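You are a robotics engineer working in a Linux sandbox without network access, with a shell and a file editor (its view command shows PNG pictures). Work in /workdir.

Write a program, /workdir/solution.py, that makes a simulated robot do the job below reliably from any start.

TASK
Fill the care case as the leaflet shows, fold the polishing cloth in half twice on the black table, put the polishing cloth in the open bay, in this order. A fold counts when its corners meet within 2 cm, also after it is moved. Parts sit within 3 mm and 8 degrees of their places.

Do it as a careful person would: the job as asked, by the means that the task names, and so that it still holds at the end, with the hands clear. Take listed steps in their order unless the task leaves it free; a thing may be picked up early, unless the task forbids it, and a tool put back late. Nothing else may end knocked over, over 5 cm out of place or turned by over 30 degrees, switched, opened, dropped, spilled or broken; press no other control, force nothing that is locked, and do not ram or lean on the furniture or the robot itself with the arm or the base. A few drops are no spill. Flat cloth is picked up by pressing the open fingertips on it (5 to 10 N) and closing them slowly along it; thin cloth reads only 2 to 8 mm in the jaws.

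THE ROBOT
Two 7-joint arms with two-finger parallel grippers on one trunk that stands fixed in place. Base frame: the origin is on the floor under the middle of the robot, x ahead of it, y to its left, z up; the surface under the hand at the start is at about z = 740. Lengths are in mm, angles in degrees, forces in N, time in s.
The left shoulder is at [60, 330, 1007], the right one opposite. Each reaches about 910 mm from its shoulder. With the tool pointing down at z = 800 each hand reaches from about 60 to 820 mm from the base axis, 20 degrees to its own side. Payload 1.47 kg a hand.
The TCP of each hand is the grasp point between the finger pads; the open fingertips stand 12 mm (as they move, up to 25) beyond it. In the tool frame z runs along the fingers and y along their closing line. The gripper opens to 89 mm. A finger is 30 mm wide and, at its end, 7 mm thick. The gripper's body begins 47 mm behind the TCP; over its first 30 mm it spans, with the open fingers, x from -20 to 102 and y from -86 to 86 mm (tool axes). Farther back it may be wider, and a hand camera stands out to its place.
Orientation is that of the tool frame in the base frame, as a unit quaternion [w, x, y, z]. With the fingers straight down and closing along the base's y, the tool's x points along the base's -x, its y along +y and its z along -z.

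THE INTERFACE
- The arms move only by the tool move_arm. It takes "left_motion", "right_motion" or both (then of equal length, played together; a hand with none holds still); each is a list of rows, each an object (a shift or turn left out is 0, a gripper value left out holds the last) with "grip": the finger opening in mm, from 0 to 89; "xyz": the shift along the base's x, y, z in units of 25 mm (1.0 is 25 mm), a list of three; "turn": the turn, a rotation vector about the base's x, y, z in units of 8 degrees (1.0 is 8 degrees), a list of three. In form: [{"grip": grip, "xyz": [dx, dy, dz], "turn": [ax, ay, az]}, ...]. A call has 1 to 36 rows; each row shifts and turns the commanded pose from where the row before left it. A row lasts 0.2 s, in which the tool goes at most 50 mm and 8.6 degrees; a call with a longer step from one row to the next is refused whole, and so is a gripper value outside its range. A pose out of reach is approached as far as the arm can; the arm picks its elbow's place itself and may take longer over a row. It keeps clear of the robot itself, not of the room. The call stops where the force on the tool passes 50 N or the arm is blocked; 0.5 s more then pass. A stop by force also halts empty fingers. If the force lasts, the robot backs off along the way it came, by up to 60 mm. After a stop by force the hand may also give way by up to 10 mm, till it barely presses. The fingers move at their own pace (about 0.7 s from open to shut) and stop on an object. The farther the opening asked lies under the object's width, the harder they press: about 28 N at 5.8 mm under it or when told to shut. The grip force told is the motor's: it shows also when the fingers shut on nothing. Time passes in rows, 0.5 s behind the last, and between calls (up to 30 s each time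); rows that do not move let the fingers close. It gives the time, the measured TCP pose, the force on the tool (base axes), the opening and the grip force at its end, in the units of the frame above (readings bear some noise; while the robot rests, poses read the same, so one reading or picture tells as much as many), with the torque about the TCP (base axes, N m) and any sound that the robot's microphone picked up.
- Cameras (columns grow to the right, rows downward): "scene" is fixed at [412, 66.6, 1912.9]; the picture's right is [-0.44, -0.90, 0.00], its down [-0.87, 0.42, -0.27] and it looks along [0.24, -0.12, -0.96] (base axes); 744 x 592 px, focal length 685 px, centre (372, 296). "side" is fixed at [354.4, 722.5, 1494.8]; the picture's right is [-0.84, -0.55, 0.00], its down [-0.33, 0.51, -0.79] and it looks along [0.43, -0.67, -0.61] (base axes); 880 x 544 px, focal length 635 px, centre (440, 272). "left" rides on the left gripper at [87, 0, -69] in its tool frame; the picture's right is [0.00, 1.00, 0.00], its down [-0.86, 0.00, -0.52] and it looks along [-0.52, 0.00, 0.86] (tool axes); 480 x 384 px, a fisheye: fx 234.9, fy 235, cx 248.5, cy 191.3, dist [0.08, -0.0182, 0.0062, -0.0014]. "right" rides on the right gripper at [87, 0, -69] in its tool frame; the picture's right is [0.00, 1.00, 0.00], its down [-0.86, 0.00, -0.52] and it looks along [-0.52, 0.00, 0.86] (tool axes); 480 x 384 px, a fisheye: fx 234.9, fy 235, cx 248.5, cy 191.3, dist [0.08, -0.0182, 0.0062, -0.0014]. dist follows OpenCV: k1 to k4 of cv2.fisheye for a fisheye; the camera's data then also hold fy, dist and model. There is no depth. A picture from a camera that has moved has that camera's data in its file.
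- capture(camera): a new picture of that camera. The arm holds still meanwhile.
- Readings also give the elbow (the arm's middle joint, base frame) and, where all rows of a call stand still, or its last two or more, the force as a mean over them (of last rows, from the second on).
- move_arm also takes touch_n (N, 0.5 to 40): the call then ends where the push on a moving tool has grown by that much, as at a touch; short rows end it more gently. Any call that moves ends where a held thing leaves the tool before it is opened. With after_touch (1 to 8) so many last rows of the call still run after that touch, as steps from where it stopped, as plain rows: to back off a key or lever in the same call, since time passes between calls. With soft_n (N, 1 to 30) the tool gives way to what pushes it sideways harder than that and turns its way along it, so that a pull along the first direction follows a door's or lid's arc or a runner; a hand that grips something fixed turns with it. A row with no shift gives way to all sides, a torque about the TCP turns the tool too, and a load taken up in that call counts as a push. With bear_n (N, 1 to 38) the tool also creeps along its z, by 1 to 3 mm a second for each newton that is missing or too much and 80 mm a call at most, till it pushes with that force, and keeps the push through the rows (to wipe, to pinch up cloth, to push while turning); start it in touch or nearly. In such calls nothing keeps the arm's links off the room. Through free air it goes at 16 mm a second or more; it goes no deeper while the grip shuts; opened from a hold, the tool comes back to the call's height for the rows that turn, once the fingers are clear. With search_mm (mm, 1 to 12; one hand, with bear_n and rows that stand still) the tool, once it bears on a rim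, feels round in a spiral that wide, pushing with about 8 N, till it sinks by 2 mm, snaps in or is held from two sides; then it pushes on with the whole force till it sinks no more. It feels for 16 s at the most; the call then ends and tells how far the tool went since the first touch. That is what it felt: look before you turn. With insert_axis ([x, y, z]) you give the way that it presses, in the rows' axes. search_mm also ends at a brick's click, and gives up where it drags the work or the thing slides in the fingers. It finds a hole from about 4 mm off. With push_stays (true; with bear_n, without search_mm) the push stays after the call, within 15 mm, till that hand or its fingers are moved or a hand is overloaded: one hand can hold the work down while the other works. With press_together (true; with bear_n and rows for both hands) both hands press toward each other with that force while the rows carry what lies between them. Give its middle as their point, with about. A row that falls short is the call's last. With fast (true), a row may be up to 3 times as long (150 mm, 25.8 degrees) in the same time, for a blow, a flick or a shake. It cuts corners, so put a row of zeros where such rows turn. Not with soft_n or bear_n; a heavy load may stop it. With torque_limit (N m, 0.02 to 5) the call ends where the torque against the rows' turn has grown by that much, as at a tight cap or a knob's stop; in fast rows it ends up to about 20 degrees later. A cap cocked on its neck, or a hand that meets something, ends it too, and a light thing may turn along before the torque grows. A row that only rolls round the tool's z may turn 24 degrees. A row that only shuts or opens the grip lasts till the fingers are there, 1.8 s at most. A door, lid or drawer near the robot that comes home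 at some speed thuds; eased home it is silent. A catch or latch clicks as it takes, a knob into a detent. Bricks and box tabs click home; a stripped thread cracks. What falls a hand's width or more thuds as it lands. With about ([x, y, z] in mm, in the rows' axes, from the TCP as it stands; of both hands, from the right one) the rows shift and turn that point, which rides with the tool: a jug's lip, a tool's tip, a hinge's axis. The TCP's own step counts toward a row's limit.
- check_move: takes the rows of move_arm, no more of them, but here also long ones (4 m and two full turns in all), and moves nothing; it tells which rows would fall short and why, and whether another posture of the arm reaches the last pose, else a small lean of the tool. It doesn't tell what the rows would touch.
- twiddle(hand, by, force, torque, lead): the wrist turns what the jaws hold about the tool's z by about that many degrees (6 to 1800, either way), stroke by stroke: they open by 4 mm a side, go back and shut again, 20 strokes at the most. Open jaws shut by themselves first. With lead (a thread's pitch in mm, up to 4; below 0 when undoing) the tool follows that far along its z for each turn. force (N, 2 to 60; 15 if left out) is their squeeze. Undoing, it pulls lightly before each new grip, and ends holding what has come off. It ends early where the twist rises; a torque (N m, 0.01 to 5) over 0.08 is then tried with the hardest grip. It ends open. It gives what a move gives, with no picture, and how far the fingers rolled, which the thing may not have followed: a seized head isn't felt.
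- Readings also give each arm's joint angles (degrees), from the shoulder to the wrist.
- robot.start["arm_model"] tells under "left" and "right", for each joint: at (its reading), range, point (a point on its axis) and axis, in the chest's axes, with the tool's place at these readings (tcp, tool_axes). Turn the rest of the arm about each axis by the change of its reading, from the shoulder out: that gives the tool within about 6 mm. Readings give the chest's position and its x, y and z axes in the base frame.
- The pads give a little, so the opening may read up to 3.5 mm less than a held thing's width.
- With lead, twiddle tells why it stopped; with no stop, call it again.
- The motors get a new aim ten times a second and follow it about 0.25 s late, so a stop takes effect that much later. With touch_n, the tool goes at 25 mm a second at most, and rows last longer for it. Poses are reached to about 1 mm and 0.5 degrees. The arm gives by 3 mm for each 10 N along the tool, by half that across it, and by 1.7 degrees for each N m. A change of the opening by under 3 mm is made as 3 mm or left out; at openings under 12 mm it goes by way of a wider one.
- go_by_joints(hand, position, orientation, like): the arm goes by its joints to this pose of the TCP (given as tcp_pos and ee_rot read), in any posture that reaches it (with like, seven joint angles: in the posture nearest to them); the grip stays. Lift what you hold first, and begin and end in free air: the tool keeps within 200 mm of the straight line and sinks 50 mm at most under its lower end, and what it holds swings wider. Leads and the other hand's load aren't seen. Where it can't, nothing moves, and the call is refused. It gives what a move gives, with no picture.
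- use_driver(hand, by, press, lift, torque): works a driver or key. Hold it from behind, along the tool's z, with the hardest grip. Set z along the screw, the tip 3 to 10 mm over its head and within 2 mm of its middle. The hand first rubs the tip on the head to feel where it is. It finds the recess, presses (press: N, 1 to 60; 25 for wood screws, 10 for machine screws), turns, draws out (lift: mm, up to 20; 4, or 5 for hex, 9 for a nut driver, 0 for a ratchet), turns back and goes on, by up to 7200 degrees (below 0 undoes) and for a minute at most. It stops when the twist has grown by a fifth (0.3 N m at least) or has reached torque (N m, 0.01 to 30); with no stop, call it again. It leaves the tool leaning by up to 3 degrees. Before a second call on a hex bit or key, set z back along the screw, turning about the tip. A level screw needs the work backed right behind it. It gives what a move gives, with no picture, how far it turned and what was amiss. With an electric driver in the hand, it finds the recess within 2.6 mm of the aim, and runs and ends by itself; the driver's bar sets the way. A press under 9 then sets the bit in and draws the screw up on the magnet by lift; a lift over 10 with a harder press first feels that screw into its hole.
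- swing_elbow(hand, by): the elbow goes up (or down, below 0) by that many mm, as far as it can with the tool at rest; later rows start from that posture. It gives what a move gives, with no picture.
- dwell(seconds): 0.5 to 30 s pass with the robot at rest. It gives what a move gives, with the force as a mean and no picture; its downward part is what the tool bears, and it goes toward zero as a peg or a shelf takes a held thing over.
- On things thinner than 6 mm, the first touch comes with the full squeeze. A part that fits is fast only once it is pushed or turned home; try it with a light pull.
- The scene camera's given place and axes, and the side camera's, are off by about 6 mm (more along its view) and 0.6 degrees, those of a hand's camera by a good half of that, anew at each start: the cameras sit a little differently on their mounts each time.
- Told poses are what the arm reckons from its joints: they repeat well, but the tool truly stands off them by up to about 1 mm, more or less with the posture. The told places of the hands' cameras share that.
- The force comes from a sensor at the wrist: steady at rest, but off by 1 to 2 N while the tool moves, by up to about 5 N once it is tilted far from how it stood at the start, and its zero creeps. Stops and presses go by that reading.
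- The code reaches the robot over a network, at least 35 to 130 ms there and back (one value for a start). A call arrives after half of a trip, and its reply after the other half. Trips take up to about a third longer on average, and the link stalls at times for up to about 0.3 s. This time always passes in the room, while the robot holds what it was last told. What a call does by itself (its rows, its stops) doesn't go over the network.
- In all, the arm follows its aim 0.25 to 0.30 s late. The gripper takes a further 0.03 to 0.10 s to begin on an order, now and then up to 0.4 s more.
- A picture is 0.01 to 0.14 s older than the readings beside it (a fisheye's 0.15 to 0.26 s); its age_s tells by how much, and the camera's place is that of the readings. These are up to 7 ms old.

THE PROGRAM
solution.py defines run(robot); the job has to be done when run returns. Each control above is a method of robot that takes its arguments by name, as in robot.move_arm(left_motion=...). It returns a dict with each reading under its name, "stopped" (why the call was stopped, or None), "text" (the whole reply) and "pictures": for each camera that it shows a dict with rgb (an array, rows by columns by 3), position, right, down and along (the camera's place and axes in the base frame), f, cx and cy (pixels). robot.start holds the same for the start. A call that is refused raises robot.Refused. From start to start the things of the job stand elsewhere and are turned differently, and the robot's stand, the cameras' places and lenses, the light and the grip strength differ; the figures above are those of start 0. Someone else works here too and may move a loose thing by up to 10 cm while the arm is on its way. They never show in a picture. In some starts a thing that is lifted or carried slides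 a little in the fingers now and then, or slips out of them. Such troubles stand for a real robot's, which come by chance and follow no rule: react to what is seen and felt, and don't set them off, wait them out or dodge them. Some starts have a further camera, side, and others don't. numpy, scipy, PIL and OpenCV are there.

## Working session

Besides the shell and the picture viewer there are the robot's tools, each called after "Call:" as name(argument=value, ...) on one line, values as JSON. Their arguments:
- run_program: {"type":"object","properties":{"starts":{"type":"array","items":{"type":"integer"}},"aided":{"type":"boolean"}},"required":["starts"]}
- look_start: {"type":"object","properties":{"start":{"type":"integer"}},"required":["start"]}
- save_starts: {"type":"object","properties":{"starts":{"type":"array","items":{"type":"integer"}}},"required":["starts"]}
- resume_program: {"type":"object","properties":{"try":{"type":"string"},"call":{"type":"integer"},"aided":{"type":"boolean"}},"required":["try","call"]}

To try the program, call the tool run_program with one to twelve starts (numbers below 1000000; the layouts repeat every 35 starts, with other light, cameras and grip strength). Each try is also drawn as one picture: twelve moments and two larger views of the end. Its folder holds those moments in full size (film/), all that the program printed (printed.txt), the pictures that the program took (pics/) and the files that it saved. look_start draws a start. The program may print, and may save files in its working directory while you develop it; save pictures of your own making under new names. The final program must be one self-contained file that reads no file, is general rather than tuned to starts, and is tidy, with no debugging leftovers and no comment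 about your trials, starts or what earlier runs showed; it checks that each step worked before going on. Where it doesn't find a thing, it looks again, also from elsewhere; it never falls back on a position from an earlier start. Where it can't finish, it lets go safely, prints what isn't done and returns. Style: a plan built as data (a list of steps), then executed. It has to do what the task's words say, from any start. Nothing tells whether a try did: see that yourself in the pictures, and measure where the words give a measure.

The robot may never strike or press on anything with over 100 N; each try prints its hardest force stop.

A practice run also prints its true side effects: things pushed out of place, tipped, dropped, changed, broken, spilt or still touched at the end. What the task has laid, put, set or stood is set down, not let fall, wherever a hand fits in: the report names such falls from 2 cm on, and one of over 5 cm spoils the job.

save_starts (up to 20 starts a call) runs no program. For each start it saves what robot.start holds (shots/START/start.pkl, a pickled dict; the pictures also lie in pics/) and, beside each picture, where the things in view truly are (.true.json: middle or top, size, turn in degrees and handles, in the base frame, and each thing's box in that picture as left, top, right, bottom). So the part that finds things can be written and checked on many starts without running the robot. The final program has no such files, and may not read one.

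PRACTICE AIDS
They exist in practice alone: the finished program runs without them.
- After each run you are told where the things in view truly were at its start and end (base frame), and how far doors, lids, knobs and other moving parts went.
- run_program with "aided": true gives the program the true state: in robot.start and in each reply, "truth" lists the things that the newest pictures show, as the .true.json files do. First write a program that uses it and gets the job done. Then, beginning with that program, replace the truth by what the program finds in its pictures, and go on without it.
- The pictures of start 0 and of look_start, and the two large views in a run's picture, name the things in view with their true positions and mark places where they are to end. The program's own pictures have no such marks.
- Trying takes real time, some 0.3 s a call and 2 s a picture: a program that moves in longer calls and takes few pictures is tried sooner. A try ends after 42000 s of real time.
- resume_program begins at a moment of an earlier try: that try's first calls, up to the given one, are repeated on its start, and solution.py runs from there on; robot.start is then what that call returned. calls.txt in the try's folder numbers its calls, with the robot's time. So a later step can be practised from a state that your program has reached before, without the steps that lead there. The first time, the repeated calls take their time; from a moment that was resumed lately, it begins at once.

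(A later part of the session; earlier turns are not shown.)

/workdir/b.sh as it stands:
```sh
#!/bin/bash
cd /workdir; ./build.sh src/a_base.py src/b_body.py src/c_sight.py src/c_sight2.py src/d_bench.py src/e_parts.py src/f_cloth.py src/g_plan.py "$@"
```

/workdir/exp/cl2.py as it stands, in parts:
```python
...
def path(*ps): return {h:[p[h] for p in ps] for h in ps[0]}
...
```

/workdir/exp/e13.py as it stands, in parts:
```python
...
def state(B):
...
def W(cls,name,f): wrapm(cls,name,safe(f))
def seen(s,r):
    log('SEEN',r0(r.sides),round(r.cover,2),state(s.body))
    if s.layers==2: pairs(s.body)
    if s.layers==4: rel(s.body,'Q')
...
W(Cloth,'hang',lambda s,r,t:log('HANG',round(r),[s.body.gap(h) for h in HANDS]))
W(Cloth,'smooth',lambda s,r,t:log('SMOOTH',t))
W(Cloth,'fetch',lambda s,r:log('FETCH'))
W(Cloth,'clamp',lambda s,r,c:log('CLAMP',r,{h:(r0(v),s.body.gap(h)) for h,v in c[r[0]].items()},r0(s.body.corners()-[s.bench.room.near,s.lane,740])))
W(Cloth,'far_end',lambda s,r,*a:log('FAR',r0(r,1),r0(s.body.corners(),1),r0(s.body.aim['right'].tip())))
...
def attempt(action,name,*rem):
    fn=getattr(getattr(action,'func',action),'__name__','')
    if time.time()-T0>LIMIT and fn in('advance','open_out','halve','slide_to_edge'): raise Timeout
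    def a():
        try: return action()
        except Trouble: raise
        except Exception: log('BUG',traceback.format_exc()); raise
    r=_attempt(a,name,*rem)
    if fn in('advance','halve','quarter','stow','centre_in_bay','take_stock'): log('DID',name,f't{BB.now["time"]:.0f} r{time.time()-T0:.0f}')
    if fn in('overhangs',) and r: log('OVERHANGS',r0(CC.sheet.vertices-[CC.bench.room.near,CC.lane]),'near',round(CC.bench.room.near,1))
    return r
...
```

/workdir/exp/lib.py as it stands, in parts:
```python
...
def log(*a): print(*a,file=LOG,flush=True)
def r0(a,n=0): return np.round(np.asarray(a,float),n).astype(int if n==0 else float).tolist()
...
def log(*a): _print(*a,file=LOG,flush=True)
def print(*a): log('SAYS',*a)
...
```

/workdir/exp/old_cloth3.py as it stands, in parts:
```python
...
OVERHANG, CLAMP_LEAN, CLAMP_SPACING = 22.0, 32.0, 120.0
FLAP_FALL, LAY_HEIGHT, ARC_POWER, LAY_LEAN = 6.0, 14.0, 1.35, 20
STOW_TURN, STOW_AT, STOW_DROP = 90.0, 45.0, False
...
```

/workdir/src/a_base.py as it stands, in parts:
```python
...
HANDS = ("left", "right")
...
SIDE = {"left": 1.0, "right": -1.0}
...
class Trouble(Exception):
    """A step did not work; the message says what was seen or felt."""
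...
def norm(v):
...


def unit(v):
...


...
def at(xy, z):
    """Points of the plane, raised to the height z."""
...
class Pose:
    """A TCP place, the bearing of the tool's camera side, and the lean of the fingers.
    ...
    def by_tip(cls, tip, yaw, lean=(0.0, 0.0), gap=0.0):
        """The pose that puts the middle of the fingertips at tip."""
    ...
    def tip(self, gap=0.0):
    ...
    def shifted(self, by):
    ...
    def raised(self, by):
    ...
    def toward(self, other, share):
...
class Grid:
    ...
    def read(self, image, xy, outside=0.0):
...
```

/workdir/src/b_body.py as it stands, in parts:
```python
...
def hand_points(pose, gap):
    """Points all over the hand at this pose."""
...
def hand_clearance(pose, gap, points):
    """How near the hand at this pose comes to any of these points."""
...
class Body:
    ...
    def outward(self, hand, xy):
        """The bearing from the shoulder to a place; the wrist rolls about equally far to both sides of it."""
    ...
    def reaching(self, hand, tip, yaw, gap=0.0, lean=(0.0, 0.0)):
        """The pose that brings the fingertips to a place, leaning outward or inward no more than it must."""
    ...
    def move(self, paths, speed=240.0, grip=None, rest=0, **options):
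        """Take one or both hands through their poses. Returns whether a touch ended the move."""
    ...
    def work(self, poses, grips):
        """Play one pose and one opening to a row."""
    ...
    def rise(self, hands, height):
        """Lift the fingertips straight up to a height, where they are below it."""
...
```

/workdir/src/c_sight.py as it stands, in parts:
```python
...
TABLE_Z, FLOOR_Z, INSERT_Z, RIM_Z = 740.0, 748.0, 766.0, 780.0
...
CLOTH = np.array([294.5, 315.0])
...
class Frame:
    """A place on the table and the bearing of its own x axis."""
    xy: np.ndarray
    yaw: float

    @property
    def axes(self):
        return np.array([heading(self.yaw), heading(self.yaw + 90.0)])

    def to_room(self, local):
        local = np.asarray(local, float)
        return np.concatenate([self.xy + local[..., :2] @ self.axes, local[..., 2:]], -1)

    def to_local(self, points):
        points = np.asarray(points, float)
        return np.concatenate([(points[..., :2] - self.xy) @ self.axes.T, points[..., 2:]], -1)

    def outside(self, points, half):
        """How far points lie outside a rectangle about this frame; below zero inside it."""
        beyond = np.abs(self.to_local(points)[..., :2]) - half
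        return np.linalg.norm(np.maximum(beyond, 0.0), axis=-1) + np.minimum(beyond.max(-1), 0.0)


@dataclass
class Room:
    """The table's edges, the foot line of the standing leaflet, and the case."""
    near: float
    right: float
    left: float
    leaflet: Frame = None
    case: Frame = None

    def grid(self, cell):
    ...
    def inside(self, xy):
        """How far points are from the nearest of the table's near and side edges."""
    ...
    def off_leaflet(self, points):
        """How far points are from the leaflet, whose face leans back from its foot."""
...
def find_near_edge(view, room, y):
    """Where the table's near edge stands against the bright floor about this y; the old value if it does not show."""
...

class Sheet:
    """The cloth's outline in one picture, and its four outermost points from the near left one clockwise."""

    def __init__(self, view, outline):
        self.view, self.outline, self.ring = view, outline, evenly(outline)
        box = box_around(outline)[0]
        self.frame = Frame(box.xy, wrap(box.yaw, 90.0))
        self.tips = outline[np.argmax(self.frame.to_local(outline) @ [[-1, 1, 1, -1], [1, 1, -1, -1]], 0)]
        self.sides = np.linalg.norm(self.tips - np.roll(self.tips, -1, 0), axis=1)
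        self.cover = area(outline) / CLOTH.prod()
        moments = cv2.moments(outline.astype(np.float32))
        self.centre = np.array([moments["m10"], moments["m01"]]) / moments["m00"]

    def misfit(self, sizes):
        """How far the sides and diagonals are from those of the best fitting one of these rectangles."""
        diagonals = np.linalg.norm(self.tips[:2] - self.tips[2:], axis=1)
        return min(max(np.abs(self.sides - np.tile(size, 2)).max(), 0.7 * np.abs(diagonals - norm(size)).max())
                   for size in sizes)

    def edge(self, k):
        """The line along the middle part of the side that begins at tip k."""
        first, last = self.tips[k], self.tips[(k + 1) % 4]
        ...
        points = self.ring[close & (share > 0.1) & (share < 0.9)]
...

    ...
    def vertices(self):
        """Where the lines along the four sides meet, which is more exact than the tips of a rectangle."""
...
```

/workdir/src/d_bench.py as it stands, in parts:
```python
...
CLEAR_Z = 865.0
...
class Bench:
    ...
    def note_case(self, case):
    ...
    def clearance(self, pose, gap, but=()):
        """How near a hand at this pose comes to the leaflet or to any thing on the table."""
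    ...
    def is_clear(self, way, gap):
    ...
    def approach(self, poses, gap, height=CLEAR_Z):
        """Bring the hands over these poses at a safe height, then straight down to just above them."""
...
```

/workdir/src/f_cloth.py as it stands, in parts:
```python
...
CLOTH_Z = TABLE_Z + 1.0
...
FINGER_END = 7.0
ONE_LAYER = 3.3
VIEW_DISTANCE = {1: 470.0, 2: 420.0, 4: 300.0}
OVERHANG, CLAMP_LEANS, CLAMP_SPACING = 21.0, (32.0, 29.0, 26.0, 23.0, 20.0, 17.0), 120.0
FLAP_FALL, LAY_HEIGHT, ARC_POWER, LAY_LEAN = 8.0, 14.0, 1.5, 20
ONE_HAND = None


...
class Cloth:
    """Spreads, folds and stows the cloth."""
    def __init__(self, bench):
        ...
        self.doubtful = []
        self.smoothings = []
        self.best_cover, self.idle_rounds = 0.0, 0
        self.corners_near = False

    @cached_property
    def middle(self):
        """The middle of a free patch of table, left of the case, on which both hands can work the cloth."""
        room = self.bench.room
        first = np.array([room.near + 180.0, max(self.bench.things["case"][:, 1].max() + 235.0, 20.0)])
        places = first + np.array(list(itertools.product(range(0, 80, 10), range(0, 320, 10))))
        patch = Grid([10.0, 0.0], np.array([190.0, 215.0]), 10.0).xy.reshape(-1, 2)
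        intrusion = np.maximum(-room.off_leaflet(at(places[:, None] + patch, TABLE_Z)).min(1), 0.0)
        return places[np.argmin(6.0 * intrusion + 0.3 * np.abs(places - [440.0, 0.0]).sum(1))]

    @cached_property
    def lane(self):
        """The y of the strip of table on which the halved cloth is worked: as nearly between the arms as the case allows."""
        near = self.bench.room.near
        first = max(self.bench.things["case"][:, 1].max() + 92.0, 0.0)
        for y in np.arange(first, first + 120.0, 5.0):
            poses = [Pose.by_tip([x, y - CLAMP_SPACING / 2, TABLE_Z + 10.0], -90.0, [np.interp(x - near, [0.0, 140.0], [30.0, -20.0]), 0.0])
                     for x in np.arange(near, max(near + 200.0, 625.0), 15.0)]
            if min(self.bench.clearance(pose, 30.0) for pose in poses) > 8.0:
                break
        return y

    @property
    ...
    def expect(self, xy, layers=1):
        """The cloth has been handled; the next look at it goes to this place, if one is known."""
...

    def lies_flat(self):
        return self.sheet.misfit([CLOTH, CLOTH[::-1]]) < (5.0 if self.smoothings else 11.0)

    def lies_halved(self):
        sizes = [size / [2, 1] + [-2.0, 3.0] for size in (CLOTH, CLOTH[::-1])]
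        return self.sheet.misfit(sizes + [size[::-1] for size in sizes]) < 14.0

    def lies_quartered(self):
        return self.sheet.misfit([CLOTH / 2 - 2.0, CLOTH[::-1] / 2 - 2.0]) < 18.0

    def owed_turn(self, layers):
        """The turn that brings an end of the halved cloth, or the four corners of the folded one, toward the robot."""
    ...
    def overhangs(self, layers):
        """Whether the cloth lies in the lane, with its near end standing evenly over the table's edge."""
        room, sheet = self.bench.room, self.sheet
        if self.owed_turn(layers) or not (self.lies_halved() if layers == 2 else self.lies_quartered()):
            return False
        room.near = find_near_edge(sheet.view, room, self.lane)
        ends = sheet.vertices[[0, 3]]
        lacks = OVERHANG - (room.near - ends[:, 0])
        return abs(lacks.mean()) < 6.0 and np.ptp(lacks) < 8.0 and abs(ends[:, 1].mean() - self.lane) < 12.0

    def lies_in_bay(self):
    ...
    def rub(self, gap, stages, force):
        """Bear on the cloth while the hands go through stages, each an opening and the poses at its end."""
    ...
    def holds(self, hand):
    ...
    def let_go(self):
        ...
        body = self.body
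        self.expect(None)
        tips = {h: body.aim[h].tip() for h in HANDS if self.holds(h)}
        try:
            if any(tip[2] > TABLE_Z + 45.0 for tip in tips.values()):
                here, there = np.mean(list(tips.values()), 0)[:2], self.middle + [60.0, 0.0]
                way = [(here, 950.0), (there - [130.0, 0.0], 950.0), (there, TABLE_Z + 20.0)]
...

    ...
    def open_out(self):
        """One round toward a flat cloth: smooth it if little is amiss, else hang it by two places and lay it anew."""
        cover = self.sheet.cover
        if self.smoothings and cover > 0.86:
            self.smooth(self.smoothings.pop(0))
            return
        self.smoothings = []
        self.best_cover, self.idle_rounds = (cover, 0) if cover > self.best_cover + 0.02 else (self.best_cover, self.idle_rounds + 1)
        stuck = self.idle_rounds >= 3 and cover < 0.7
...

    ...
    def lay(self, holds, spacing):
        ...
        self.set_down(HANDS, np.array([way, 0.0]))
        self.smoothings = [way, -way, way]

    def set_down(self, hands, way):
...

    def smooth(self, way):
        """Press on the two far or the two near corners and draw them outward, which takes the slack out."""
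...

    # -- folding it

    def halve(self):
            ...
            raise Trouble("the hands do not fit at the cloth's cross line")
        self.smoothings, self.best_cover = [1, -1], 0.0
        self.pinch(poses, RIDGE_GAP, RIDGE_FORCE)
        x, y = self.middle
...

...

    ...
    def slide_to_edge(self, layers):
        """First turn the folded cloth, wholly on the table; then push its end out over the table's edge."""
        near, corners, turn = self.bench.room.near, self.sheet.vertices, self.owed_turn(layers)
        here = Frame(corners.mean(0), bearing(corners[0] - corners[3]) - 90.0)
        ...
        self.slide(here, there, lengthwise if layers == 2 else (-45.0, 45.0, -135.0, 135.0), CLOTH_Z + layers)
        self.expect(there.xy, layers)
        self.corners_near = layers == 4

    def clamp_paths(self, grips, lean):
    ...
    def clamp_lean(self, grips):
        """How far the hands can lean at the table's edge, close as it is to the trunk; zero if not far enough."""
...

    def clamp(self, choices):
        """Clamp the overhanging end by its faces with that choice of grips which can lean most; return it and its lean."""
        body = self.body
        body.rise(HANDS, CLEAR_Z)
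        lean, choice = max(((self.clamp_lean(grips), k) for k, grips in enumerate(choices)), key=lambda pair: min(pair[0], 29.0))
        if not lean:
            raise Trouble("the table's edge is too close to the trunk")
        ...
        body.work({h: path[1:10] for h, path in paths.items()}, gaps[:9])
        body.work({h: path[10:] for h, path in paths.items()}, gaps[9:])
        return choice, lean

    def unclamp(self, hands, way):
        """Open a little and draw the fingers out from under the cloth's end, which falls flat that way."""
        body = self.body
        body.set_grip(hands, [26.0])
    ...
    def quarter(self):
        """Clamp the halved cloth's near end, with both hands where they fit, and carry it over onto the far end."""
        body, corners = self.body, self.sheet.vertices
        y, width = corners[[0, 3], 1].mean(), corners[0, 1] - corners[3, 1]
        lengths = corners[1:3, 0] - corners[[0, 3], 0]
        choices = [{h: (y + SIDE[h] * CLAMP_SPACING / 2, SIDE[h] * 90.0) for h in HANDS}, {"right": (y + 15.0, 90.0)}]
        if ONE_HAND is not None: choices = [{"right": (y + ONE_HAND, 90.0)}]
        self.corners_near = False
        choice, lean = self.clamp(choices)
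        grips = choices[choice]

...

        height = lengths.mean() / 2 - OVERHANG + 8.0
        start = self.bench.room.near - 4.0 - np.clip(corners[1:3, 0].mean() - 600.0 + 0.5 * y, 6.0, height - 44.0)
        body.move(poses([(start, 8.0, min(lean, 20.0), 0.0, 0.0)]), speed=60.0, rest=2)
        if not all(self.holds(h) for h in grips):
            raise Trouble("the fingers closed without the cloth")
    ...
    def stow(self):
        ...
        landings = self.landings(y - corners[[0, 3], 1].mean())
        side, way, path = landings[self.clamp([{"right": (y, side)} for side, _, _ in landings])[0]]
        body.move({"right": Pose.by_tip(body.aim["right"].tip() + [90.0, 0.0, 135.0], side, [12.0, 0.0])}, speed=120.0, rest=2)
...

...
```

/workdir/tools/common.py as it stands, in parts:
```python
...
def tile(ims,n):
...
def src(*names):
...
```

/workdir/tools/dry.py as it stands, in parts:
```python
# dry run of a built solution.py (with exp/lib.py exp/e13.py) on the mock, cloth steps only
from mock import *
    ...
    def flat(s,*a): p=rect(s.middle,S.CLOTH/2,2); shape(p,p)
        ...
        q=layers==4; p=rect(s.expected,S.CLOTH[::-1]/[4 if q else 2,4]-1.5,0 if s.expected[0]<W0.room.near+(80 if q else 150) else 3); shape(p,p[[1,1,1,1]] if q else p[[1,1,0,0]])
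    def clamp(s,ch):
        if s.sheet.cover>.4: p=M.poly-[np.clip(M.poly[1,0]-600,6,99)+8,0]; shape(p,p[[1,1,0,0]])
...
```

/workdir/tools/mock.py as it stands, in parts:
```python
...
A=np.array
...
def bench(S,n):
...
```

```bash
cd /workdir; cp src/f_cloth.py exp/old_cloth5.py; python - <<'EOF'
import re
p='src/f_cloth.py'; s=open(p).read()
def rep(a,b):
    global s
    assert s.count(a)==1,(s.count(a),a)
    s=s.replace(a,b)
rep("ONE_HAND = None\n","")
rep("        if ONE_HAND is not None: choices = [{\"right\": (y + ONE_HAND, 90.0)}]\n","")
rep("{\"right\": (y + 15.0, 90.0)}]","{\"right\": (y + 45.0, 90.0)}]")
rep("""        self.smoothings = []
        self.best_cover, self.idle_rounds = 0.0, 0
        self.corners_near = False
""","""        self.patience, self.least_slack, self.pull_way = 0, np.inf, 1
        self.best_cover, self.idle_rounds = 0.0, 0
        self.lengths = None
        self.corners_near = False
""")
rep("""        near = self.bench.room.near
        first = max(self.bench.things["case"][:, 1].max() + 92.0, 0.0)
        for y in np.arange(first, first + 120.0, 5.0):
            poses = [Pose.by_tip([x, y - CLAMP_SPACING / 2, TABLE_Z + 10.0], -90.0, [np.interp(x - near, [0.0, 140.0], [30.0, -20.0]), 0.0])
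                     for x in np.arange(near, max(near + 200.0, 625.0), 15.0)]
            if min(self.bench.clearance(pose, 30.0) for pose in poses) > 8.0:
                break
        return y
""","""        near, rim = self.bench.room.near, self.bench.things["case"]
        first = max(rim[rim[:, 0] < near + 320.0, 1].max(initial=-999.0) + 88.0, 0.0)
        arc = [(0.0, 0.0, 30.0), (100.0, 130.0, 3.0), (190.0, 100.0, -14.0), (225.0, 14.0, -LAY_LEAN), (250.0, 60.0, -LAY_LEAN)]
        for y in np.arange(first, first + 60.0, 5.0):
            if self.bench.is_clear([Pose.by_tip([near + x, y - CLAMP_SPACING / 2, TABLE_Z + z], -90.0, [lean, 0.0])
                                    for x, z, lean in arc], 26.0):
                return y
        return first
""")
rep("""    def lies_flat(self):
        return self.sheet.misfit([CLOTH, CLOTH[::-1]]) < (5.0 if self.smoothings else 11.0)

    def lies_halved(self):
        sizes = [size / [2, 1] + [-2.0, 3.0] for size in (CLOTH, CLOTH[::-1])]
        return self.sheet.misfit(sizes + [size[::-1] for size in sizes]) < 14.0

    def lies_quartered(self):
        return self.sheet.misfit([CLOTH / 2 - 2.0, CLOTH[::-1] / 2 - 2.0]) < 18.0
""","""    @property
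    def corners(self):
        \"\"\"The folded cloth's corners. An end that droops over the table's edge looks short, and is reckoned from the other.\"\"\"
        corners = self.sheet.vertices.copy()
        sides = corners[[0, 3]] - corners[1:3]
        seen = np.linalg.norm(sides, axis=1)
        if self.lengths is None or corners[:, 0].min() > self.bench.room.near - 5.0:
            self.lengths = seen
        corners[[0, 3]] = corners[1:3] + sides * np.maximum(self.lengths / seen, 1.0)[:, None]
        return corners

    def lies_flat(self):
        \"\"\"While smoothing still helps, less slack is put up with.\"\"\"
        if self.patience:
            return np.abs(self.sheet.lacks).max() < 7.0 and abs(self.sheet.shear) < 6.0
        return misfit(self.sheet.tips, [CLOTH, CLOTH[::-1]]) < 9.5

    def lies_folded(self, sizes, play):
        droops = self.lengths is not None and self.sheet.tips[:, 0].min() < self.bench.room.near - 10.0
        return misfit(self.corners if droops else self.sheet.tips, sizes + [size[::-1] for size in sizes]) < play

    def lies_halved(self):
        return self.lies_folded([size / [2, 1] + [-2.0, 3.0] for size in (CLOTH, CLOTH[::-1])], 14.0)

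    def lies_quartered(self):
        return self.lies_folded([CLOTH / 2 - 2.0], 18.0)
""")
rep("""        room, sheet = self.bench.room, self.sheet
        if self.owed_turn(layers) or not (self.lies_halved() if layers == 2 else self.lies_quartered()):
            return False
        room.near = find_near_edge(sheet.view, room, self.lane)
        ends = sheet.vertices[[0, 3]]
        lacks = OVERHANG - (room.near - ends[:, 0])
        return abs(lacks.mean()) < 6.0 and np.ptp(lacks) < 8.0 and abs(ends[:, 1].mean() - self.lane) < 12.0
""","""        room = self.bench.room
        if self.owed_turn(layers) or not (self.lies_halved() if layers == 2 else self.lies_quartered()):
            return False
        room.near = find_near_edge(self.sheet.view, room, self.lane)
        ends = self.corners[[0, 3]]
        lacks = OVERHANG - (room.near - ends[:, 0])
        return abs(lacks.mean()) < 5.0 and np.ptp(lacks) < 8.0 and abs(ends[:, 1].mean() - self.lane) < 12.0
""")
rep("""        self.expect(None)
        tips = {h: body.aim[h].tip() for h in HANDS if self.holds(h)}
        try:
            if any(tip[2] > TABLE_Z + 45.0 for tip in tips.values()):
""","""        self.expect(None)
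        tips = {h: body.aim[h].tip() for h in HANDS if self.holds(h)}
        try:
            if any(tip[2] > TABLE_Z + 45.0 or tip[0] < self.bench.room.near + 10.0 for tip in tips.values()):
""")
rep("""        cover = self.sheet.cover
        if self.smoothings and cover > 0.86:
            self.smooth(self.smoothings.pop(0))
            return
        self.smoothings = []
""","""        cover, self.lengths = self.sheet.cover, None
        if self.patience and cover > 0.7:
            self.smooth()
            return
        self.patience = 0
""")
rep("        self.smoothings = [way, -way, way]\n","        self.patience, self.least_slack, self.pull_way = PATIENCE, np.inf, way\n")
a=s.index("    def smooth(self, way):"); b=s.index("    # -- folding it")
s=s[:a]+'''    def pulls(self):
        """Corners for the left and the right hand, with how to draw each: along the short diagonal, or a hem outward."""
        tips, lacks, shear = self.sheet.tips, self.sheet.lacks, self.sheet.shear
        if lacks.max() < 9.0 and abs(shear) > 5.0:
            ends = [1, 3] if shear > 0.0 else [0, 2]
            yield ends, [(abs(shear) / 4 + 2.5) * unit(tips[k] - self.sheet.centre) for k in ends]
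        for way in (self.pull_way, -self.pull_way):
            ends, backs, hem = ([1, 2], [0, 3], 1) if way > 0 else ([0, 3], [1, 2], 3)
            self.pull_way = -way
            for most in (50.0, 30.0, 15.0):
                yield ends, [np.clip(lacks[side] + 10.0, 10.0, most) * unit(tips[end] - tips[back])
                             + np.clip(lacks[hem] / 2 + 5.0, 5.0, 20.0) * unit(tips[end] - tips[other])
                             for side, end, back, other in zip((0, 2), ends, backs, ends[::-1])]

    def smooth(self):
        """Press on two corners and draw them outward, which takes the slack out."""
        body, sheet = self.body, self.sheet
        self.patience, self.least_slack = self.patience - 1, min(self.least_slack, sheet.slack)
        for ends, shifts in self.pulls():
            goals = [at(tip + 20.0 * unit(sheet.centre - tip) + shift, CLOTH_Z + 25.0) for tip, shift in zip(sheet.tips[ends], shifts)]
            for yaw in (60.0, 100.0, 10.0):
                pulled = {h: body.reaching(h, goal, SIDE[h] * yaw).raised(-25.0) for h, goal in zip(HANDS, goals)}
                if (self.bench.room.inside(sheet.tips[ends] + shifts).min() > 6.0
                        and min(self.bench.clearance(pose, 0.0) for pose in pulled.values()) > 3.0):
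                    self.bench.approach({h: pulled[h].shifted(-at(shift, 0.0)) for h, shift in zip(HANDS, shifts)}, 0.0)
                    self.rub(0.0, [(0.0, pulled)], 3.0)
                    body.rise(HANDS, TABLE_Z + 60.0)
                    self.expect(sheet.tips.mean(0))
                    if self.sheet.slack < self.least_slack - 3.0:
                        self.patience = PATIENCE
                    return

'''+s[b:]
rep("ONE_LAYER = 3.3\n","ONE_LAYER = 3.3\nPATIENCE = 2\n")
rep("        self.smoothings, self.best_cover = [1, -1], 0.0\n","        self.patience, self.least_slack, self.best_cover = PATIENCE, np.inf, 0.0\n")
rep("near, corners, turn = self.bench.room.near, self.sheet.vertices, self.owed_turn(layers)","near, corners, turn = self.bench.room.near, self.corners, self.owed_turn(layers)")
rep("""        self.expect(there.xy, layers)
        self.corners_near = layers == 4
""","""        self.expect(there.xy, layers)
        self.lengths, self.corners_near = None if turn else self.lengths, layers == 4
""")
rep('''    def clamp(self, choices):
        """Clamp the overhanging end by its faces with that choice of grips which can lean most; return it and its lean."""
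        body = self.body
        body.rise(HANDS, CLEAR_Z)
        lean, choice = max(((self.clamp_lean(grips), k) for k, grips in enumerate(choices)), key=lambda pair: min(pair[0], 29.0))
''','''    def clamp(self, choices, enough):
        """Clamp the overhanging end by its faces with the first choice of grips that can lean enough; return it and its lean."""
        body = self.body
        body.rise(HANDS, CLEAR_Z)
        lean, choice = max(((self.clamp_lean(grips), k) for k, grips in enumerate(choices)), key=lambda pair: min(pair[0], enough))
''')
rep("""        body.work({h: path[10:] for h, path in paths.items()}, gaps[9:])
""","""        body.work({h: path[10:] for h, path in paths.items()}, gaps[9:])
        if not all(self.holds(h) for h in paths):
            body.work({h: path[:0:-1] for h, path in paths.items()}, gaps[::-1])
            raise Trouble("the fingers closed without the cloth")
        self.lengths = None
""")
rep("""        body, corners = self.body, self.sheet.vertices
        y, width""","""        body, corners = self.body, self.corners
        y, width""")
rep("choice, lean = self.clamp(choices)","choice, lean = self.clamp(choices, CLAMP_LEANS[-1])")
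rep("""        body, corners = self.body, self.sheet.vertices
        y = corners[3, 1] + 35.0""","""        body, corners = self.body, self.corners
        y = corners[3, 1] + 35.0""")
rep("for side, _, _ in landings])[0]]","for side, _, _ in landings], CLAMP_LEANS[1])[0]]")
rep("FLAP_FALL, LAY_HEIGHT, ARC_POWER, LAY_LEAN = 8.0,","FLAP_FALL, LAY_HEIGHT, ARC_POWER, LAY_LEAN = 6.0,")
open(p,'w').write(s)

p='src/c_sight.py'; s=open(p).read()
a=s.index("    def misfit(self, sizes):"); b=s.index("    def edge(self, k):")
s=s[:a]+s[b:]
rep('''class Sheet:
''','''def sides_of(corners):
    return np.linalg.norm(corners - np.roll(corners, -1, 0), axis=1)


def diagonals_of(corners):
    return np.linalg.norm(corners[:2] - corners[2:], axis=1)


def misfit(corners, sizes):
    """How far the sides and diagonals between four corners are from those of the best fitting one of these rectangles."""
    return min(max(np.abs(sides_of(corners) - np.tile(size, 2)).max(), 0.7 * np.abs(diagonals_of(corners) - norm(size)).max())
               for size in sizes)


class Sheet:
''')
rep('''        self.sides = np.linalg.norm(self.tips - np.roll(self.tips, -1, 0), axis=1)
''','''        self.sides = sides_of(self.tips)
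        self.lacks = min((np.tile(size, 2) - self.sides for size in (CLOTH, CLOTH[::-1])), key=norm)
        self.shear = np.subtract(*diagonals_of(self.tips))
        self.slack = np.abs(self.lacks).sum() + abs(self.shear) / 2
''')
rep('''    """The cloth's outline in one picture, and its four outermost points from the near left one clockwise."""
''','''    """The cloth's outline in one picture, and its four outermost points from the near left one clockwise.

    What the sides lack of their full lengths and the difference of the diagonals tell how far it is from lying flat.
    """
''')
open(p,'w').write(s)
EOF
grep -n "\.corners()\|misfit" src/*.py; for s in 57 49 27 17 1; do echo == $s; grep -v '^  ' runs/023_start$s/log.txt | cut -c1-200 | grep -A4 'CLAMP' | head -8; done; grep -h -A3 "^CLAMP" runs/022_*/log.txt | grep -v '^  ' | cut -c1-200 | head -20
```

```text
src/c_sight.py:296:def misfit(corners, sizes):
src/f_cloth.py:123:        return misfit(self.sheet.tips, [CLOTH, CLOTH[::-1]]) < 9.5
src/f_cloth.py:127:        return misfit(self.corners if droops else self.sheet.tips, sizes + [size[::-1] for size in sizes]) < play
src/f_cloth.py:297:        corners = sorted(self.sheet.corners(), key=self.worth, reverse=True)[:6]
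== 57
CLAMP (0, 32.0) {'left': ([60, 90], 2.9), 'right': ([-60, -90], 2.9)} [[271, 75, 1], [-13, 75, 24], [-15, 75, 29], [268, 77, 3]]
FAR [[549.2, 77.4], [551.3, -78.3]] [[550.0, 77.0, 741.0], [406.0, 75.0, 893.0], [407.0, 76.0, 897.0], [547.0, 79.0, 743.0]] [406, -60, 875]
DID fold the cloth again t894 r4396
SEEN [145, 153, 144, 155] 0.25 true [9, 7, 4, 2, 4, 8] open 0.27 top 754.0 t904 r4425
Q rel [[2, 1, -2], [-4, -1, 4], [2, -1, 0], [0, 2, -2]] max 9
--
CLAMP (0, 32.0) {'right': ([-40, 90], 4.3)} [[-23, -66, 17], [-6, -69, 30], [-8, -69, 32], [-18, -72, 24]]
DID put the cloth in the bay t970 r4934
== 49
CLAMP (0, 32.0) {'left': ([60, 90], 2.9), 'right': ([-60, -90], 2.9)} [[273, 78, 1], [-12, 75, 23], [-15, 74, 31], [266, 78, 4]]
FAR [[570.0, 88.7], [595.1, -77.9]] [[588.0, 80.0, 741.0], [441.0, 76.0, 893.0], [441.0, 76.0, 900.0], [582.0, 79.0, 744.0]] [442, -60, 876]
DID fold the cloth again t607 r2356
SEEN [145, 152, 139, 159] 0.25 true [17, 9, 6, 5, 9, 13] open 0.27 top 763.0 t617 r2379
Q rel [[7, -2, -3], [-8, 2, 5], [-1, 2, -1], [3, -3, -1]] max 17
== 27
== 17
== 1
CLAMP lean 32.0 [2.4, 2.7] [90, -90] [[-18, 62, 29], [-20, 63, 34], [281, 71, 8], [283, 73, 1]]
--
CLAMP lean 32.0 [8.2] [-90] [[-14, -72, 26], [-17, -74, 28], [-14, -75, 20], [-19, -75, 12]]
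--
CLAMP lean 32.0 [3.1, 2.8] [90, -90] [[-14, 77, 26], [269, 75, 3], [277, 75, 1], [-10, 77, 16]]
--
CLAMP lean 32.0 [2.8, 2.8] [90, -90] [[-16, 74, 30], [265, 79, 3], [268, 78, 1], [-14, 72, 23]]
--
CLAMP lean 32.0 [4.4] [-90] [[-13, 72, 30], [-19, 60, 29], [-19, 62, 25], [-14, 61, 31]]
--
CLAMP lean 32.0 [3.2, 2.7] [90, -90] [[-12, 77, 26], [269, 71, 3], [277, 72, 1], [-10, 77, 19]]
--
CLAMP lean 32.0 [2.8, 2.8] [90, -90] [[-13, 72, 22], [-12, 73, 22], [293, 63, 5], [293, 65, 1]]
```

```bash
cd /workdir; python - <<'EOF'
p='exp/e13.py'; s=open(p).read()
s=s.replace("lambda s,r,t:log('SMOOTH',t))","lambda s,r:log('SMOOTHED patience',s.patience))")
s=s.replace("W(Cloth,'clamp',lambda s,r,c:","W(Cloth,'rub',lambda s,r,g,st,f:f==3.0 and log('PULL',[r0(p.tip()[:2]-s.middle) for p in st[0][1].values()]))\nW(Cloth,'clamp_lean',lambda s,r,g:log('LEAN',r,list(g)))\nW(Cloth,'clamp',lambda s,r,c,e:")
s=s.replace("log('SEEN',r0(r.sides),round(r.cover,2),state(s.body))","log('SEEN',r0(r.sides),'D',round(r.shear),round(r.cover,2),state(s.body))")
s=s.replace("r0(CC.sheet.vertices-[CC.bench.room.near,CC.lane]),'near'","r0(CC.corners-[CC.bench.room.near,CC.lane]),'true',r0(BB.corners()-[CC.bench.room.near,CC.lane,740]),'near'")
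open(p,'w').write(s)
p='tools/dry.py'; s=open(p).read()
s=s.replace("def clamp(s,ch):","def clamp(s,*a):")
open(p,'w').write(s)
EOF
echo "LIMIT=6500" > exp/v24.py; ./b.sh exp/lib.py exp/e13.py exp/v24.py; cd tools; (timeout 550 python dry.py $(seq 0 2 34) > /tmp/d0.txt 2>&1 &) ; timeout 550 python dry.py $(seq 1 2 33) > /tmp/d1.txt 2>&1; sleep 5; cat /tmp/d0.txt /tmp/d1.txt | sort -n | cut -c1-330
```

```text
0 ['MIDDLE [625, 33] lane 0 bay [781, -339] 158', 'LANDINGS [(90.0, 0, 68, [19, -7]), (-90.0, 0, -112, [19, -7])]', 'SAYS All done.'] {'close@quarter': 1, 'close@unclamp': 1}
1 ['MIDDLE [575, 94] lane 0 bay [726, -275] 107', 'LANDINGS [(90.0, 0, 17, [6, -19]), (-90.0, -270, -73, [14, 4])]', 'SAYS All done.'] {'left roll@park': 174, 'close@hang': 1, 'close@clamp': 1, 'close@quarter': 1, 'close@unclamp': 1, 'close@park': 1}
2 ['MIDDLE [625, 28] lane 0 bay [771, -344] 110', 'LANDINGS [(90.0, 0, 20, [7, -19]), (-90.0, -270, -70, [14, 5])]', 'SAYS All done.'] {'close@hang': 1, 'close@clamp': 1, 'close@quarter': 1, 'close@unclamp': 1}
3 ['MIDDLE [475, 221] lane 74 bay [521, -245] -2', 'LANDINGS [(90.0, 180, 88, [20, -1]), (-90.0, 180, -92, [20, -1])]', 'SAYS All done.'] {'left roll@park': 175, 'close@clamp': 1, 'left stretch@clamp': 196, 'left stretch@quarter': 191, 'close@quarter': 1, 'close@unclamp': 1, 'close@park': 1}
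4 ['MIDDLE [475, 20] lane 0 bay [602, -447] 54', 'LANDINGS [(-90.0, -180, -36, [12, 16]), (90.0, 0, -36, [-12, -16])]', 'SAYS All done.'] {'close@clamp': 1, 'close@quarter': 1, 'close@unclamp': 1, 'close@park': 1}
5 ['MIDDLE [475, 119] lane 0 bay [613, -266] 137', 'LANDINGS [(90.0, 0, 47, [15, -14]), (-90.0, 0, -133, [15, -14])]', 'SAYS All done.'] {'close@quarter': 1, 'close@unclamp': 1, 'close@park': 1}
6 ['MIDDLE [525, 20] lane 0 bay [543, -383] -163', 'LANDINGS [(90.0, 0, 107, [19, 6]), (-90.0, 0, -73, [19, 6])]', 'SAYS All done.'] {'right roll@park': 176, 'close@quarter': 1, 'close@unclamp': 1, 'close@park': 1}
7 ['MIDDLE [575, 37] lane 0 bay [697, -315] -173', 'LANDINGS [(-90.0, 0, -83, [20, 2]), (90.0, 0, 97, [20, 2])]', 'SAYS All done.'] {'close@quarter': 1, 'close@unclamp': 1, 'close@park': 1}
8 ['MIDDLE [575, 154] lane 4 bay [693, -331] 19', 'LANDINGS [(-90.0, -180, -71, [19, 7]), (90.0, -180, 109, [19, 7])]', 'SAYS All done.'] {'close@quarter': 1, 'close@unclamp': 1, 'close@park': 1}
9 ['MIDDLE [625, 177] lane 29 bay [679, -289] 2', 'LANDINGS [(-90.0, -180, -88, [20, 1]), (90.0, -180, 92, [20, 1])]', 'SAYS All done.'] {'close@hang': 1, 'close@clamp': 1, 'close@quarter': 1, 'right hits@quarter': 3, 'right hits@unclamp': 3, 'close@unclamp': 1, 'close@park': 1}
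10 ['MIDDLE [625, 180] lane 33 bay [736, -299] 40', 'LANDINGS [(90.0, -180, 130, [15, 13]), (-90.0, -180, -50, [15, 13])]', 'SAYS All done.'] {'close@quarter': 1, 'close@unclamp': 1, 'close@park': 1}
11 ['MIDDLE [475, 20] lane 0 bay [592, -529] 49', 'LANDINGS [(-90.0, -180, -41, [13, 15]), (90.0, 0, -41, [-13, -15])]', 'SAYS All done.'] {'close@quarter': 1, 'close@unclamp': 1, 'close@park': 1}
12 ['MIDDLE [525, 20] lane 0 bay [635, -380] 173', 'LANDINGS [(90.0, 0, 83, [20, -2]), (-90.0, 0, -97, [20, -2])]', 'SAYS All done.'] {'close@clamp': 1, 'close@quarter': 1, 'close@unclamp': 1, 'close@park': 1}
13 ['MIDDLE [525, 66] lane 0 bay [591, -319] -139', 'LANDINGS [(90.0, 0, 131, [15, 13]), (-90.0, 0, -49, [15, 13])]', 'SAYS All done.'] {'close@quarter': 1, 'close@unclamp': 1, 'close@park': 1}
14 ['MIDDLE [525, 20] lane 0 bay [505, -386] -73', 'LANDINGS [(90.0, 180, 17, [6, -19]), (-90.0, 0, 17, [-6, 19])]', 'SAYS All done.'] {'close@quarter': 1, 'close@unclamp': 1, 'close@park': 1}
15 ['MIDDLE [625, 36] lane 0 bay [678, -319] -87', 'LANDINGS [(90.0, 180, 3, [1, -20]), (-90.0, 0, 3, [-1, 20])]', 'SAYS All done.'] {'close@hang': 1, 'close@clamp': 1, 'close@quarter': 1, 'close@unclamp': 1}
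16 ['MIDDLE [525, 48] lane 0 bay [587, -313] -101', 'LANDINGS [(-90.0, 0, -11, [4, 20]), (90.0, 180, -11, [-4, -20])]', 'SAYS All done.'] {'close@quarter': 1, 'close@unclamp': 1, 'close@park': 1}
17 ['MIDDLE [575, 174] lane 27 bay [587, -198] -159', 'LANDINGS [(-90.0, 0, -69, [19, 7]), (90.0, 0, 111, [19, 7])]', 'SAYS All done.'] {'close@clamp': 1, 'close@quarter': 1, 'close@unclamp': 1, 'close@park': 1}
18 ['MIDDLE [525, 163] lane 0 bay [576, -291] -55', 'LANDINGS [(90.0, 180, 35, [11, -16]), (-90.0, 0, 35, [-11, 16])]', 'SAYS All done.'] {'close@quarter': 1, 'close@unclamp': 1, 'close@park': 1}
19 ['MIDDLE [575, 20] lane 0 bay [638, -515] -2', 'LANDINGS [(90.0, 180, 88, [20, -1]), (-90.0, 180, -92, [20, -1])]', 'SAYS All done.'] {'close@clamp': 1, 'close@quarter': 1, 'close@unclamp': 1, 'close@park': 1}
20 ['MIDDLE [475, 75] lane 0 bay [643, -277] -173', 'LANDINGS [(-90.0, 0, -83, [20, 2]), (90.0, 0, 97, [20, 2])]', 'SAYS All done.'] {'close@clamp': 1, 'close@quarter': 1, 'close@unclamp': 1, 'close@park': 1}
21 ['MIDDLE [525, 20] lane 0 bay [717, -584] 53', 'LANDINGS [(-90.0, -180, -37, [15, 15]), (90.0, 90, 53, [12, -9])]', 'SAYS All done.'] {'close@quarter': 1, 'close@unclamp': 1, 'close@park': 1}
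22 ['MIDDLE [475, 59] lane 0 bay [584, -316] 113', 'LANDINGS [(90.0, 0, 23, [8, -18]), (-90.0, -180, 23, [-8, 18])]', 'SAYS All done.'] {'right roll@park': 173, 'close@clamp': 1, 'close@quarter': 1, 'close@unclamp': 1, 'close@park': 1}
23 ['MIDDLE [575, 135] lane 0 bay [686, -251] 134', 'LANDINGS [(90.0, 0, 44, [14, -14]), (-90.0, 0, -136, [14, -14])]', 'SAYS All done.'] {'close@quarter': 1, 'close@unclamp': 1, 'close@park': 1}
24 ['MIDDLE [475, 83] lane 0 bay [546, -388] 5', 'LANDINGS [(-90.0, -180, -85, [20, 2]), (90.0, -180, 95, [20, 2])]', 'SAYS All done.'] {'left roll@park': 171, 'close@clamp': 1, 'close@quarter': 1, 'close@unclamp': 1, 'close@park': 1}
25 ['MIDDLE [575, 155] lane 8 bay [567, -216] -160', 'LANDINGS [(90.0, 0, 110, [19, 7]), (-90.0, 0, -70, [19, 7])]', 'SAYS All done.'] {'close@quarter': 1, 'close@unclamp': 1, 'close@park': 1}
26 ['MIDDLE [575, 21] lane 0 bay [615, -357] -116', 'LANDINGS [(-90.0, 0, -26, [9, 18]), (90.0, 180, -26, [-9, -18])]', 'SAYS All done.'] {'close@clamp': 1, 'close@quarter': 1, 'close@unclamp': 1, 'close@park': 1}
27 ['MIDDLE [575, 142] lane 55 bay [657, -334] -9', 'LANDINGS [(90.0, 180, 81, [20, -3]), (-90.0, 180, -99, [20, -3])]', 'SAYS All done.'] {'left stretch@quarter': 199, 'close@quarter': 1, 'close@unclamp': 1, 'close@park': 1}
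28 ['MIDDLE [525, 108] lane 0 bay [516, -280] -78', 'LANDINGS [(90.0, 180, 12, [4, -20]), (-90.0, 0, 12, [-4, 20])]', 'SAYS All done.'] {'right roll@park': 172, 'close@quarter': 1, 'close@unclamp': 1, 'close@park': 1}
29 ['MIDDLE [435, 20] lane 0 bay [396, -371] -103', 'LANDINGS [(-90.0, 0, -13, [4, 19]), (90.0, 180, -13, [-4, -19])]', 'SAYS All done.'] {'left stretch@clamp': 200, 'close@clamp': 1, 'right stretch@clamp': 200, 'left stretch@quarter': 198, 'right stretch@quarter': 198, 'close@quarter': 1, 'close@unclamp': 1, 'close@park': 1}
30 ['MIDDLE [525, 21] lane 0 bay [596, -465] 21', 'LANDINGS [(90.0, -180, 111, [19, 7]), (-90.0, -180, -69, [19, 7])]', 'SAYS All done.'] {'right roll@park': 177, 'close@quarter': 1, 'close@unclamp': 1, 'close@park': 1}
31 ['MIDDLE [575, 39] lane 0 bay [660, -339] 153', 'LANDINGS [(-90.0, 0, -117, [18, -9]), (90.0, 0, 63, [18, -9])]', 'SAYS All done.'] {'close@clamp': 1, 'close@quarter': 1, 'close@unclamp': 1, 'close@park': 1}
32 ['MIDDLE [575, 26] lane 0 bay [718, -443] 47', 'LANDINGS [(-90.0, -180, -43, [14, 15]), (90.0, 90, 47, [11, -10])]', 'SAYS All done.'] {'close@clamp': 1, 'close@quarter': 1, 'close@unclamp': 1, 'close@park': 1}
33 ['MIDDLE [525, 66] lane 0 bay [598, -283] -175', 'LANDINGS [(-90.0, 0, -85, [20, 2]), (90.0, 0, 95, [20, 2])]', 'SAYS All done.'] {'close@clamp': 1, 'close@quarter': 1, 'close@unclamp': 1, 'close@park': 1}
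34 ['MIDDLE [625, 59] lane 0 bay [691, -323] 146', 'LANDINGS [(90.0, 0, 56, [17, -11]), (-90.0, 0, -124, [17, -11])]', 'SAYS All done.'] {'close@clamp': 1, 'close@quarter': 1, 'close@unclamp': 1}
```

```bash
cd /workdir; python - <<'EOF'
p='src/f_cloth.py'; s=open(p).read()
def rep(a,b):
    global s
    assert s.count(a)==1,(s.count(a),a)
    s=s.replace(a,b)
rep("""        arc = [(0.0, 0.0, 30.0), (100.0, 130.0, 3.0), (190.0, 100.0, -14.0), (225.0, 14.0, -LAY_LEAN), (250.0, 60.0, -LAY_LEAN)]
        for y in np.arange(first, first + 60.0, 5.0):
            if self.bench.is_clear([Pose.by_tip([near + x, y - CLAMP_SPACING / 2, TABLE_Z + z], -90.0, [lean, 0.0])
                                    for x, z, lean in arc], 26.0):
                return y
        return first
""","""        arc = [(0.0, 0.0, 30.0), (125.0, 130.0, 3.0), (205.0, 85.0, -14.0), (240.0, 14.0, -LAY_LEAN), (270.0, 60.0, -LAY_LEAN)]
        for y in np.arange(first, first + 60.0, 5.0):
            start = self.fold_start(near + 280.0, y)
            if self.bench.is_clear([Pose.by_tip([start + x, y - CLAMP_SPACING / 2, TABLE_Z + z], -90.0, [lean, 0.0])
                                    for x, z, lean in arc], 26.0):
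                return y
        return first

    def fold_start(self, far, y):
        \"\"\"The x to which the clamped end is drawn back, so that both hands reach the far end.\"\"\"
        return self.bench.room.near - 4.0 - np.clip(far - 600.0 + 0.5 * y, 6.0, 90.0)
""")
rep("""        start = self.bench.room.near - 4.0 - np.clip(corners[1:3, 0].mean() - 600.0 + 0.5 * y, 6.0, height - 44.0)
        body.move(poses([(start, 8.0, min(lean, 20.0), 0.0, 0.0)]), speed=60.0, rest=2)
""","""        start = self.fold_start(corners[1:3, 0].mean(), y)
        backs = [poses([(start, 8.0, lean, 0.0, 0.0)]) for lean in (min(lean, 20.0), 14.0, 8.0)]
        body.move(next(filter(body.could, backs), backs[-1]), speed=60.0, rest=2)
""")
open(p,'w').write(s)
EOF
./b.sh exp/lib.py exp/e13.py exp/v24.py; cd tools; (timeout 550 python dry.py 3 9 27 10 > /tmp/d0.txt 2>&1 &) ; timeout 550 python dry.py 17 18 25 8 28 > /tmp/d1.txt 2>&1; sleep 2; cat /tmp/d0.txt /tmp/d1.txt | sort -n | cut -c1-330; grep -n "check_move" -A12 mock.py | head -30
```

```text
3 ['MIDDLE [475, 221] lane 74 bay [521, -245] -2', 'LANDINGS [(90.0, 180, 88, [20, -1]), (-90.0, 180, -92, [20, -1])]', 'SAYS All done.'] {'left roll@park': 175, 'close@clamp': 1, 'left stretch@clamp': 196, 'left stretch@quarter': 191, 'close@quarter': 1, 'close@unclamp': 1, 'close@park': 1}
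8 ['MIDDLE [575, 154] lane 19 bay [693, -331] 19', 'LANDINGS [(-90.0, -180, -71, [19, 7]), (90.0, -180, 109, [19, 7])]', 'SAYS All done.'] {'close@quarter': 1, 'close@unclamp': 1, 'close@park': 1}
9 ['MIDDLE [625, 177] lane 29 bay [679, -289] 2', 'LANDINGS [(90.0, -180, 92, [20, 1]), (-90.0, -180, -88, [20, 1])]', 'SAYS All done.'] {'close@hang': 1, 'close@clamp': 1, 'close@quarter': 1, 'right hits@quarter': 6, 'right hits@unclamp': 6, 'close@unclamp': 1, 'close@park': 1}
10 ['MIDDLE [625, 180] lane 33 bay [736, -299] 40', 'LANDINGS [(-90.0, -180, -50, [15, 13]), (90.0, -180, 130, [15, 13])]', 'SAYS All done.'] {'close@quarter': 1, 'close@unclamp': 1, 'close@park': 1}
17 ['MIDDLE [575, 174] lane 27 bay [587, -198] -159', 'LANDINGS [(90.0, 0, 111, [19, 7]), (-90.0, 0, -69, [19, 7])]', 'SAYS All done.'] {'close@clamp': 1, 'close@quarter': 1, 'close@unclamp': 1, 'close@park': 1}
18 ['MIDDLE [525, 163] lane 0 bay [576, -291] -55', 'LANDINGS [(90.0, 180, 35, [11, -16]), (-90.0, 0, 35, [-11, 16])]', 'SAYS All done.'] {'close@quarter': 1, 'close@unclamp': 1, 'close@park': 1}
25 ['MIDDLE [575, 155] lane 8 bay [567, -216] -160', 'LANDINGS [(90.0, 0, 110, [19, 7]), (-90.0, 0, -70, [19, 7])]', 'SAYS All done.'] {'close@quarter': 1, 'close@unclamp': 1, 'close@park': 1}
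27 ['MIDDLE [575, 142] lane 30 bay [657, -334] -9', 'LANDINGS [(90.0, 180, 81, [20, -3]), (-90.0, 180, -99, [20, -3])]', 'SAYS All done.'] {'close@quarter': 1, 'right hits@quarter': 7, 'right hits@unclamp': 7, 'close@unclamp': 1, 'close@park': 1}
28 ['MIDDLE [525, 108] lane 0 bay [516, -280] -78', 'LANDINGS [(90.0, 180, 12, [4, -20]), (-90.0, 0, 12, [-4, 20])]', 'SAYS All done.'] {'right roll@park': 172, 'close@quarter': 1, 'close@unclamp': 1, 'close@park': 1}
37:    def check_move(s,**k): return {'text':'every row is in reach'}
38-    def go_by_joints(s,**k): raise s.Refused()
39-    def touch(s,P): return np.linalg.norm(P['left'].tip()-P['right'].tip())>258
40-    def capture(s,camera):
41-        p=dict(s.start['pictures'][camera]); S=s.S
42-        if camera!='scene':
43-            M=s.r[camera].as_matrix(); p.update(position=s.p[camera]+M@[87,0,-69],right=M@[0,1,0],down=M@[-.857,0,-.515],along=M@[-.515,0,.857])
44-        v=S.View(p); H,W=v.rgb.shape[:2]; im=np.zeros((H,W,3),np.uint8)+A([54,49,42],np.uint8)
45-        ring=np.concatenate([np.linspace(a,b,30) for a,b in zip(s.poly,np.roll(s.poly,-1,0))])
46-        cv2.fillPoly(im,[(v.project(S.at(ring,743))*16).astype(np.int32)],(190,100,45),cv2.LINE_AA,4); p['rgb']=im
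47-        return {'pictures':{camera:p}}
48-def bench(S,n):
49-    M=Mock(S,n); W=S.Bench(M); M.bench=W; T=M.T; tb=T['black table']['top']; c=T['care case']
```

```bash
cd /workdir; python - <<'EOF'
p='src/f_cloth.py'; s=open(p).read()
s=s.replace("[start + x, y - CLAMP_SPACING / 2, TABLE_Z + z]","[start + x, y - CLAMP_SPACING / 2 - 8.0, TABLE_Z + z]")
open(p,'w').write(s)
EOF
./b.sh exp/lib.py exp/e13.py exp/v24.py; cd tools; timeout 550 python dry.py 3 9 27 | cut -c1-330
```

```text
3 ['MIDDLE [475, 221] lane 79 bay [521, -245] -2', 'LANDINGS [(-90.0, 180, -92, [20, -1]), (90.0, 180, 88, [20, -1])]', 'SAYS All done.'] {'left roll@park': 175, 'close@clamp': 1, 'left stretch@clamp': 192, 'left stretch@quarter': 186, 'close@quarter': 1, 'close@unclamp': 1, 'close@park': 1}
9 ['MIDDLE [625, 177] lane 29 bay [679, -289] 2', 'LANDINGS [(90.0, -180, 92, [20, 1]), (-90.0, -180, -88, [20, 1])]', 'SAYS All done.'] {'close@hang': 1, 'close@clamp': 1, 'close@quarter': 1, 'right hits@quarter': 6, 'right hits@unclamp': 6, 'close@unclamp': 1, 'close@park': 1}
27 ['MIDDLE [575, 142] lane 30 bay [657, -334] -9', 'LANDINGS [(90.0, 180, 81, [20, -3]), (-90.0, 180, -99, [20, -3])]', 'SAYS All done.'] {'close@quarter': 1, 'right hits@quarter': 7, 'right hits@unclamp': 7, 'close@unclamp': 1, 'close@park': 1}
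```

```bash
cd /workdir/tools; cat > t_lane.py <<'EOF'
from mock import *
S=src()
for n in (3,8,9,10,17,18,25,27):
    M,W=bench(S,n); W.seated=list(S.PARTS); W.note_case(W.room.case); C=S.Cloth(W); near=W.room.near
    arc = [(0.0, 0.0, 30.0), (125.0, 130.0, 3.0), (205.0, 85.0, -14.0), (240.0, 14.0, -20), (270.0, 60.0, -20)]
    print(n,'lane',round(C.lane),'near',near)
    for y in C.lane+A([0,15,30,50]):
        st=C.fold_start(near+280,y)
        P=[S.Pose.by_tip([st+x,y-60,740+z],-90.,[l,0]) for x,z,l in arc]
        P=[a.toward(b,s) for a,b in zip(P,P[1:]) for s in np.linspace(0,1,8)]
        print('  ',round(y),{str(getattr(k,'name',k))[-8:]:round(min(S.hand_clearance(p,26,v) for p in P)) for k,v in W.things.items() if min(S.hand_clearance(p,26,v) for p in P)<30}, 'leaflet',round(min(W.room.off_leaflet(S.hand_points(p,26)).min()-15 for p in P)))
EOF
python t_lane.py
```

```text
3 lane 79 near 295.0
   79 {'case': 20} leaflet 80
   94 {} leaflet 90
   109 {} leaflet 100
   129 {} leaflet 113
8 lane 29 near 395.0
   29 {'h bottle': 20} leaflet 260
   44 {} leaflet 261
   59 {} leaflet 261
   79 {} leaflet 261
9 lane 29 near 445.0
   29 {'case': 17, 'h bottle': -4} leaflet 226
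   44 {'h bottle': -6} leaflet 226
   59 {'h bottle': -6} leaflet 227
   79 {'h bottle': -1} leaflet 228
10 lane 33 near 445.0
   33 {'case': 20} leaflet 272
   48 {} leaflet 272
   63 {} leaflet 271
   83 {} leaflet 271
17 lane 27 near 395.0
   27 {'case': 27} leaflet 176
   42 {} leaflet 180
   57 {} leaflet 183
   77 {} leaflet 186
18 lane 0 near 345.0
   0 {} leaflet 197
   15 {} leaflet 204
   30 {} leaflet 211
   50 {} leaflet 221
25 lane 8 near 395.0
   8 {'case': 19} leaflet 202
   23 {} leaflet 207
   38 {} leaflet 208
   58 {} leaflet 205
27 lane 30 near 395.0
   30 {'h bottle': 9} leaflet 248
   45 {'h bottle': 11} leaflet 247
   60 {'h bottle': 20} leaflet 247
   80 {} leaflet 247
```

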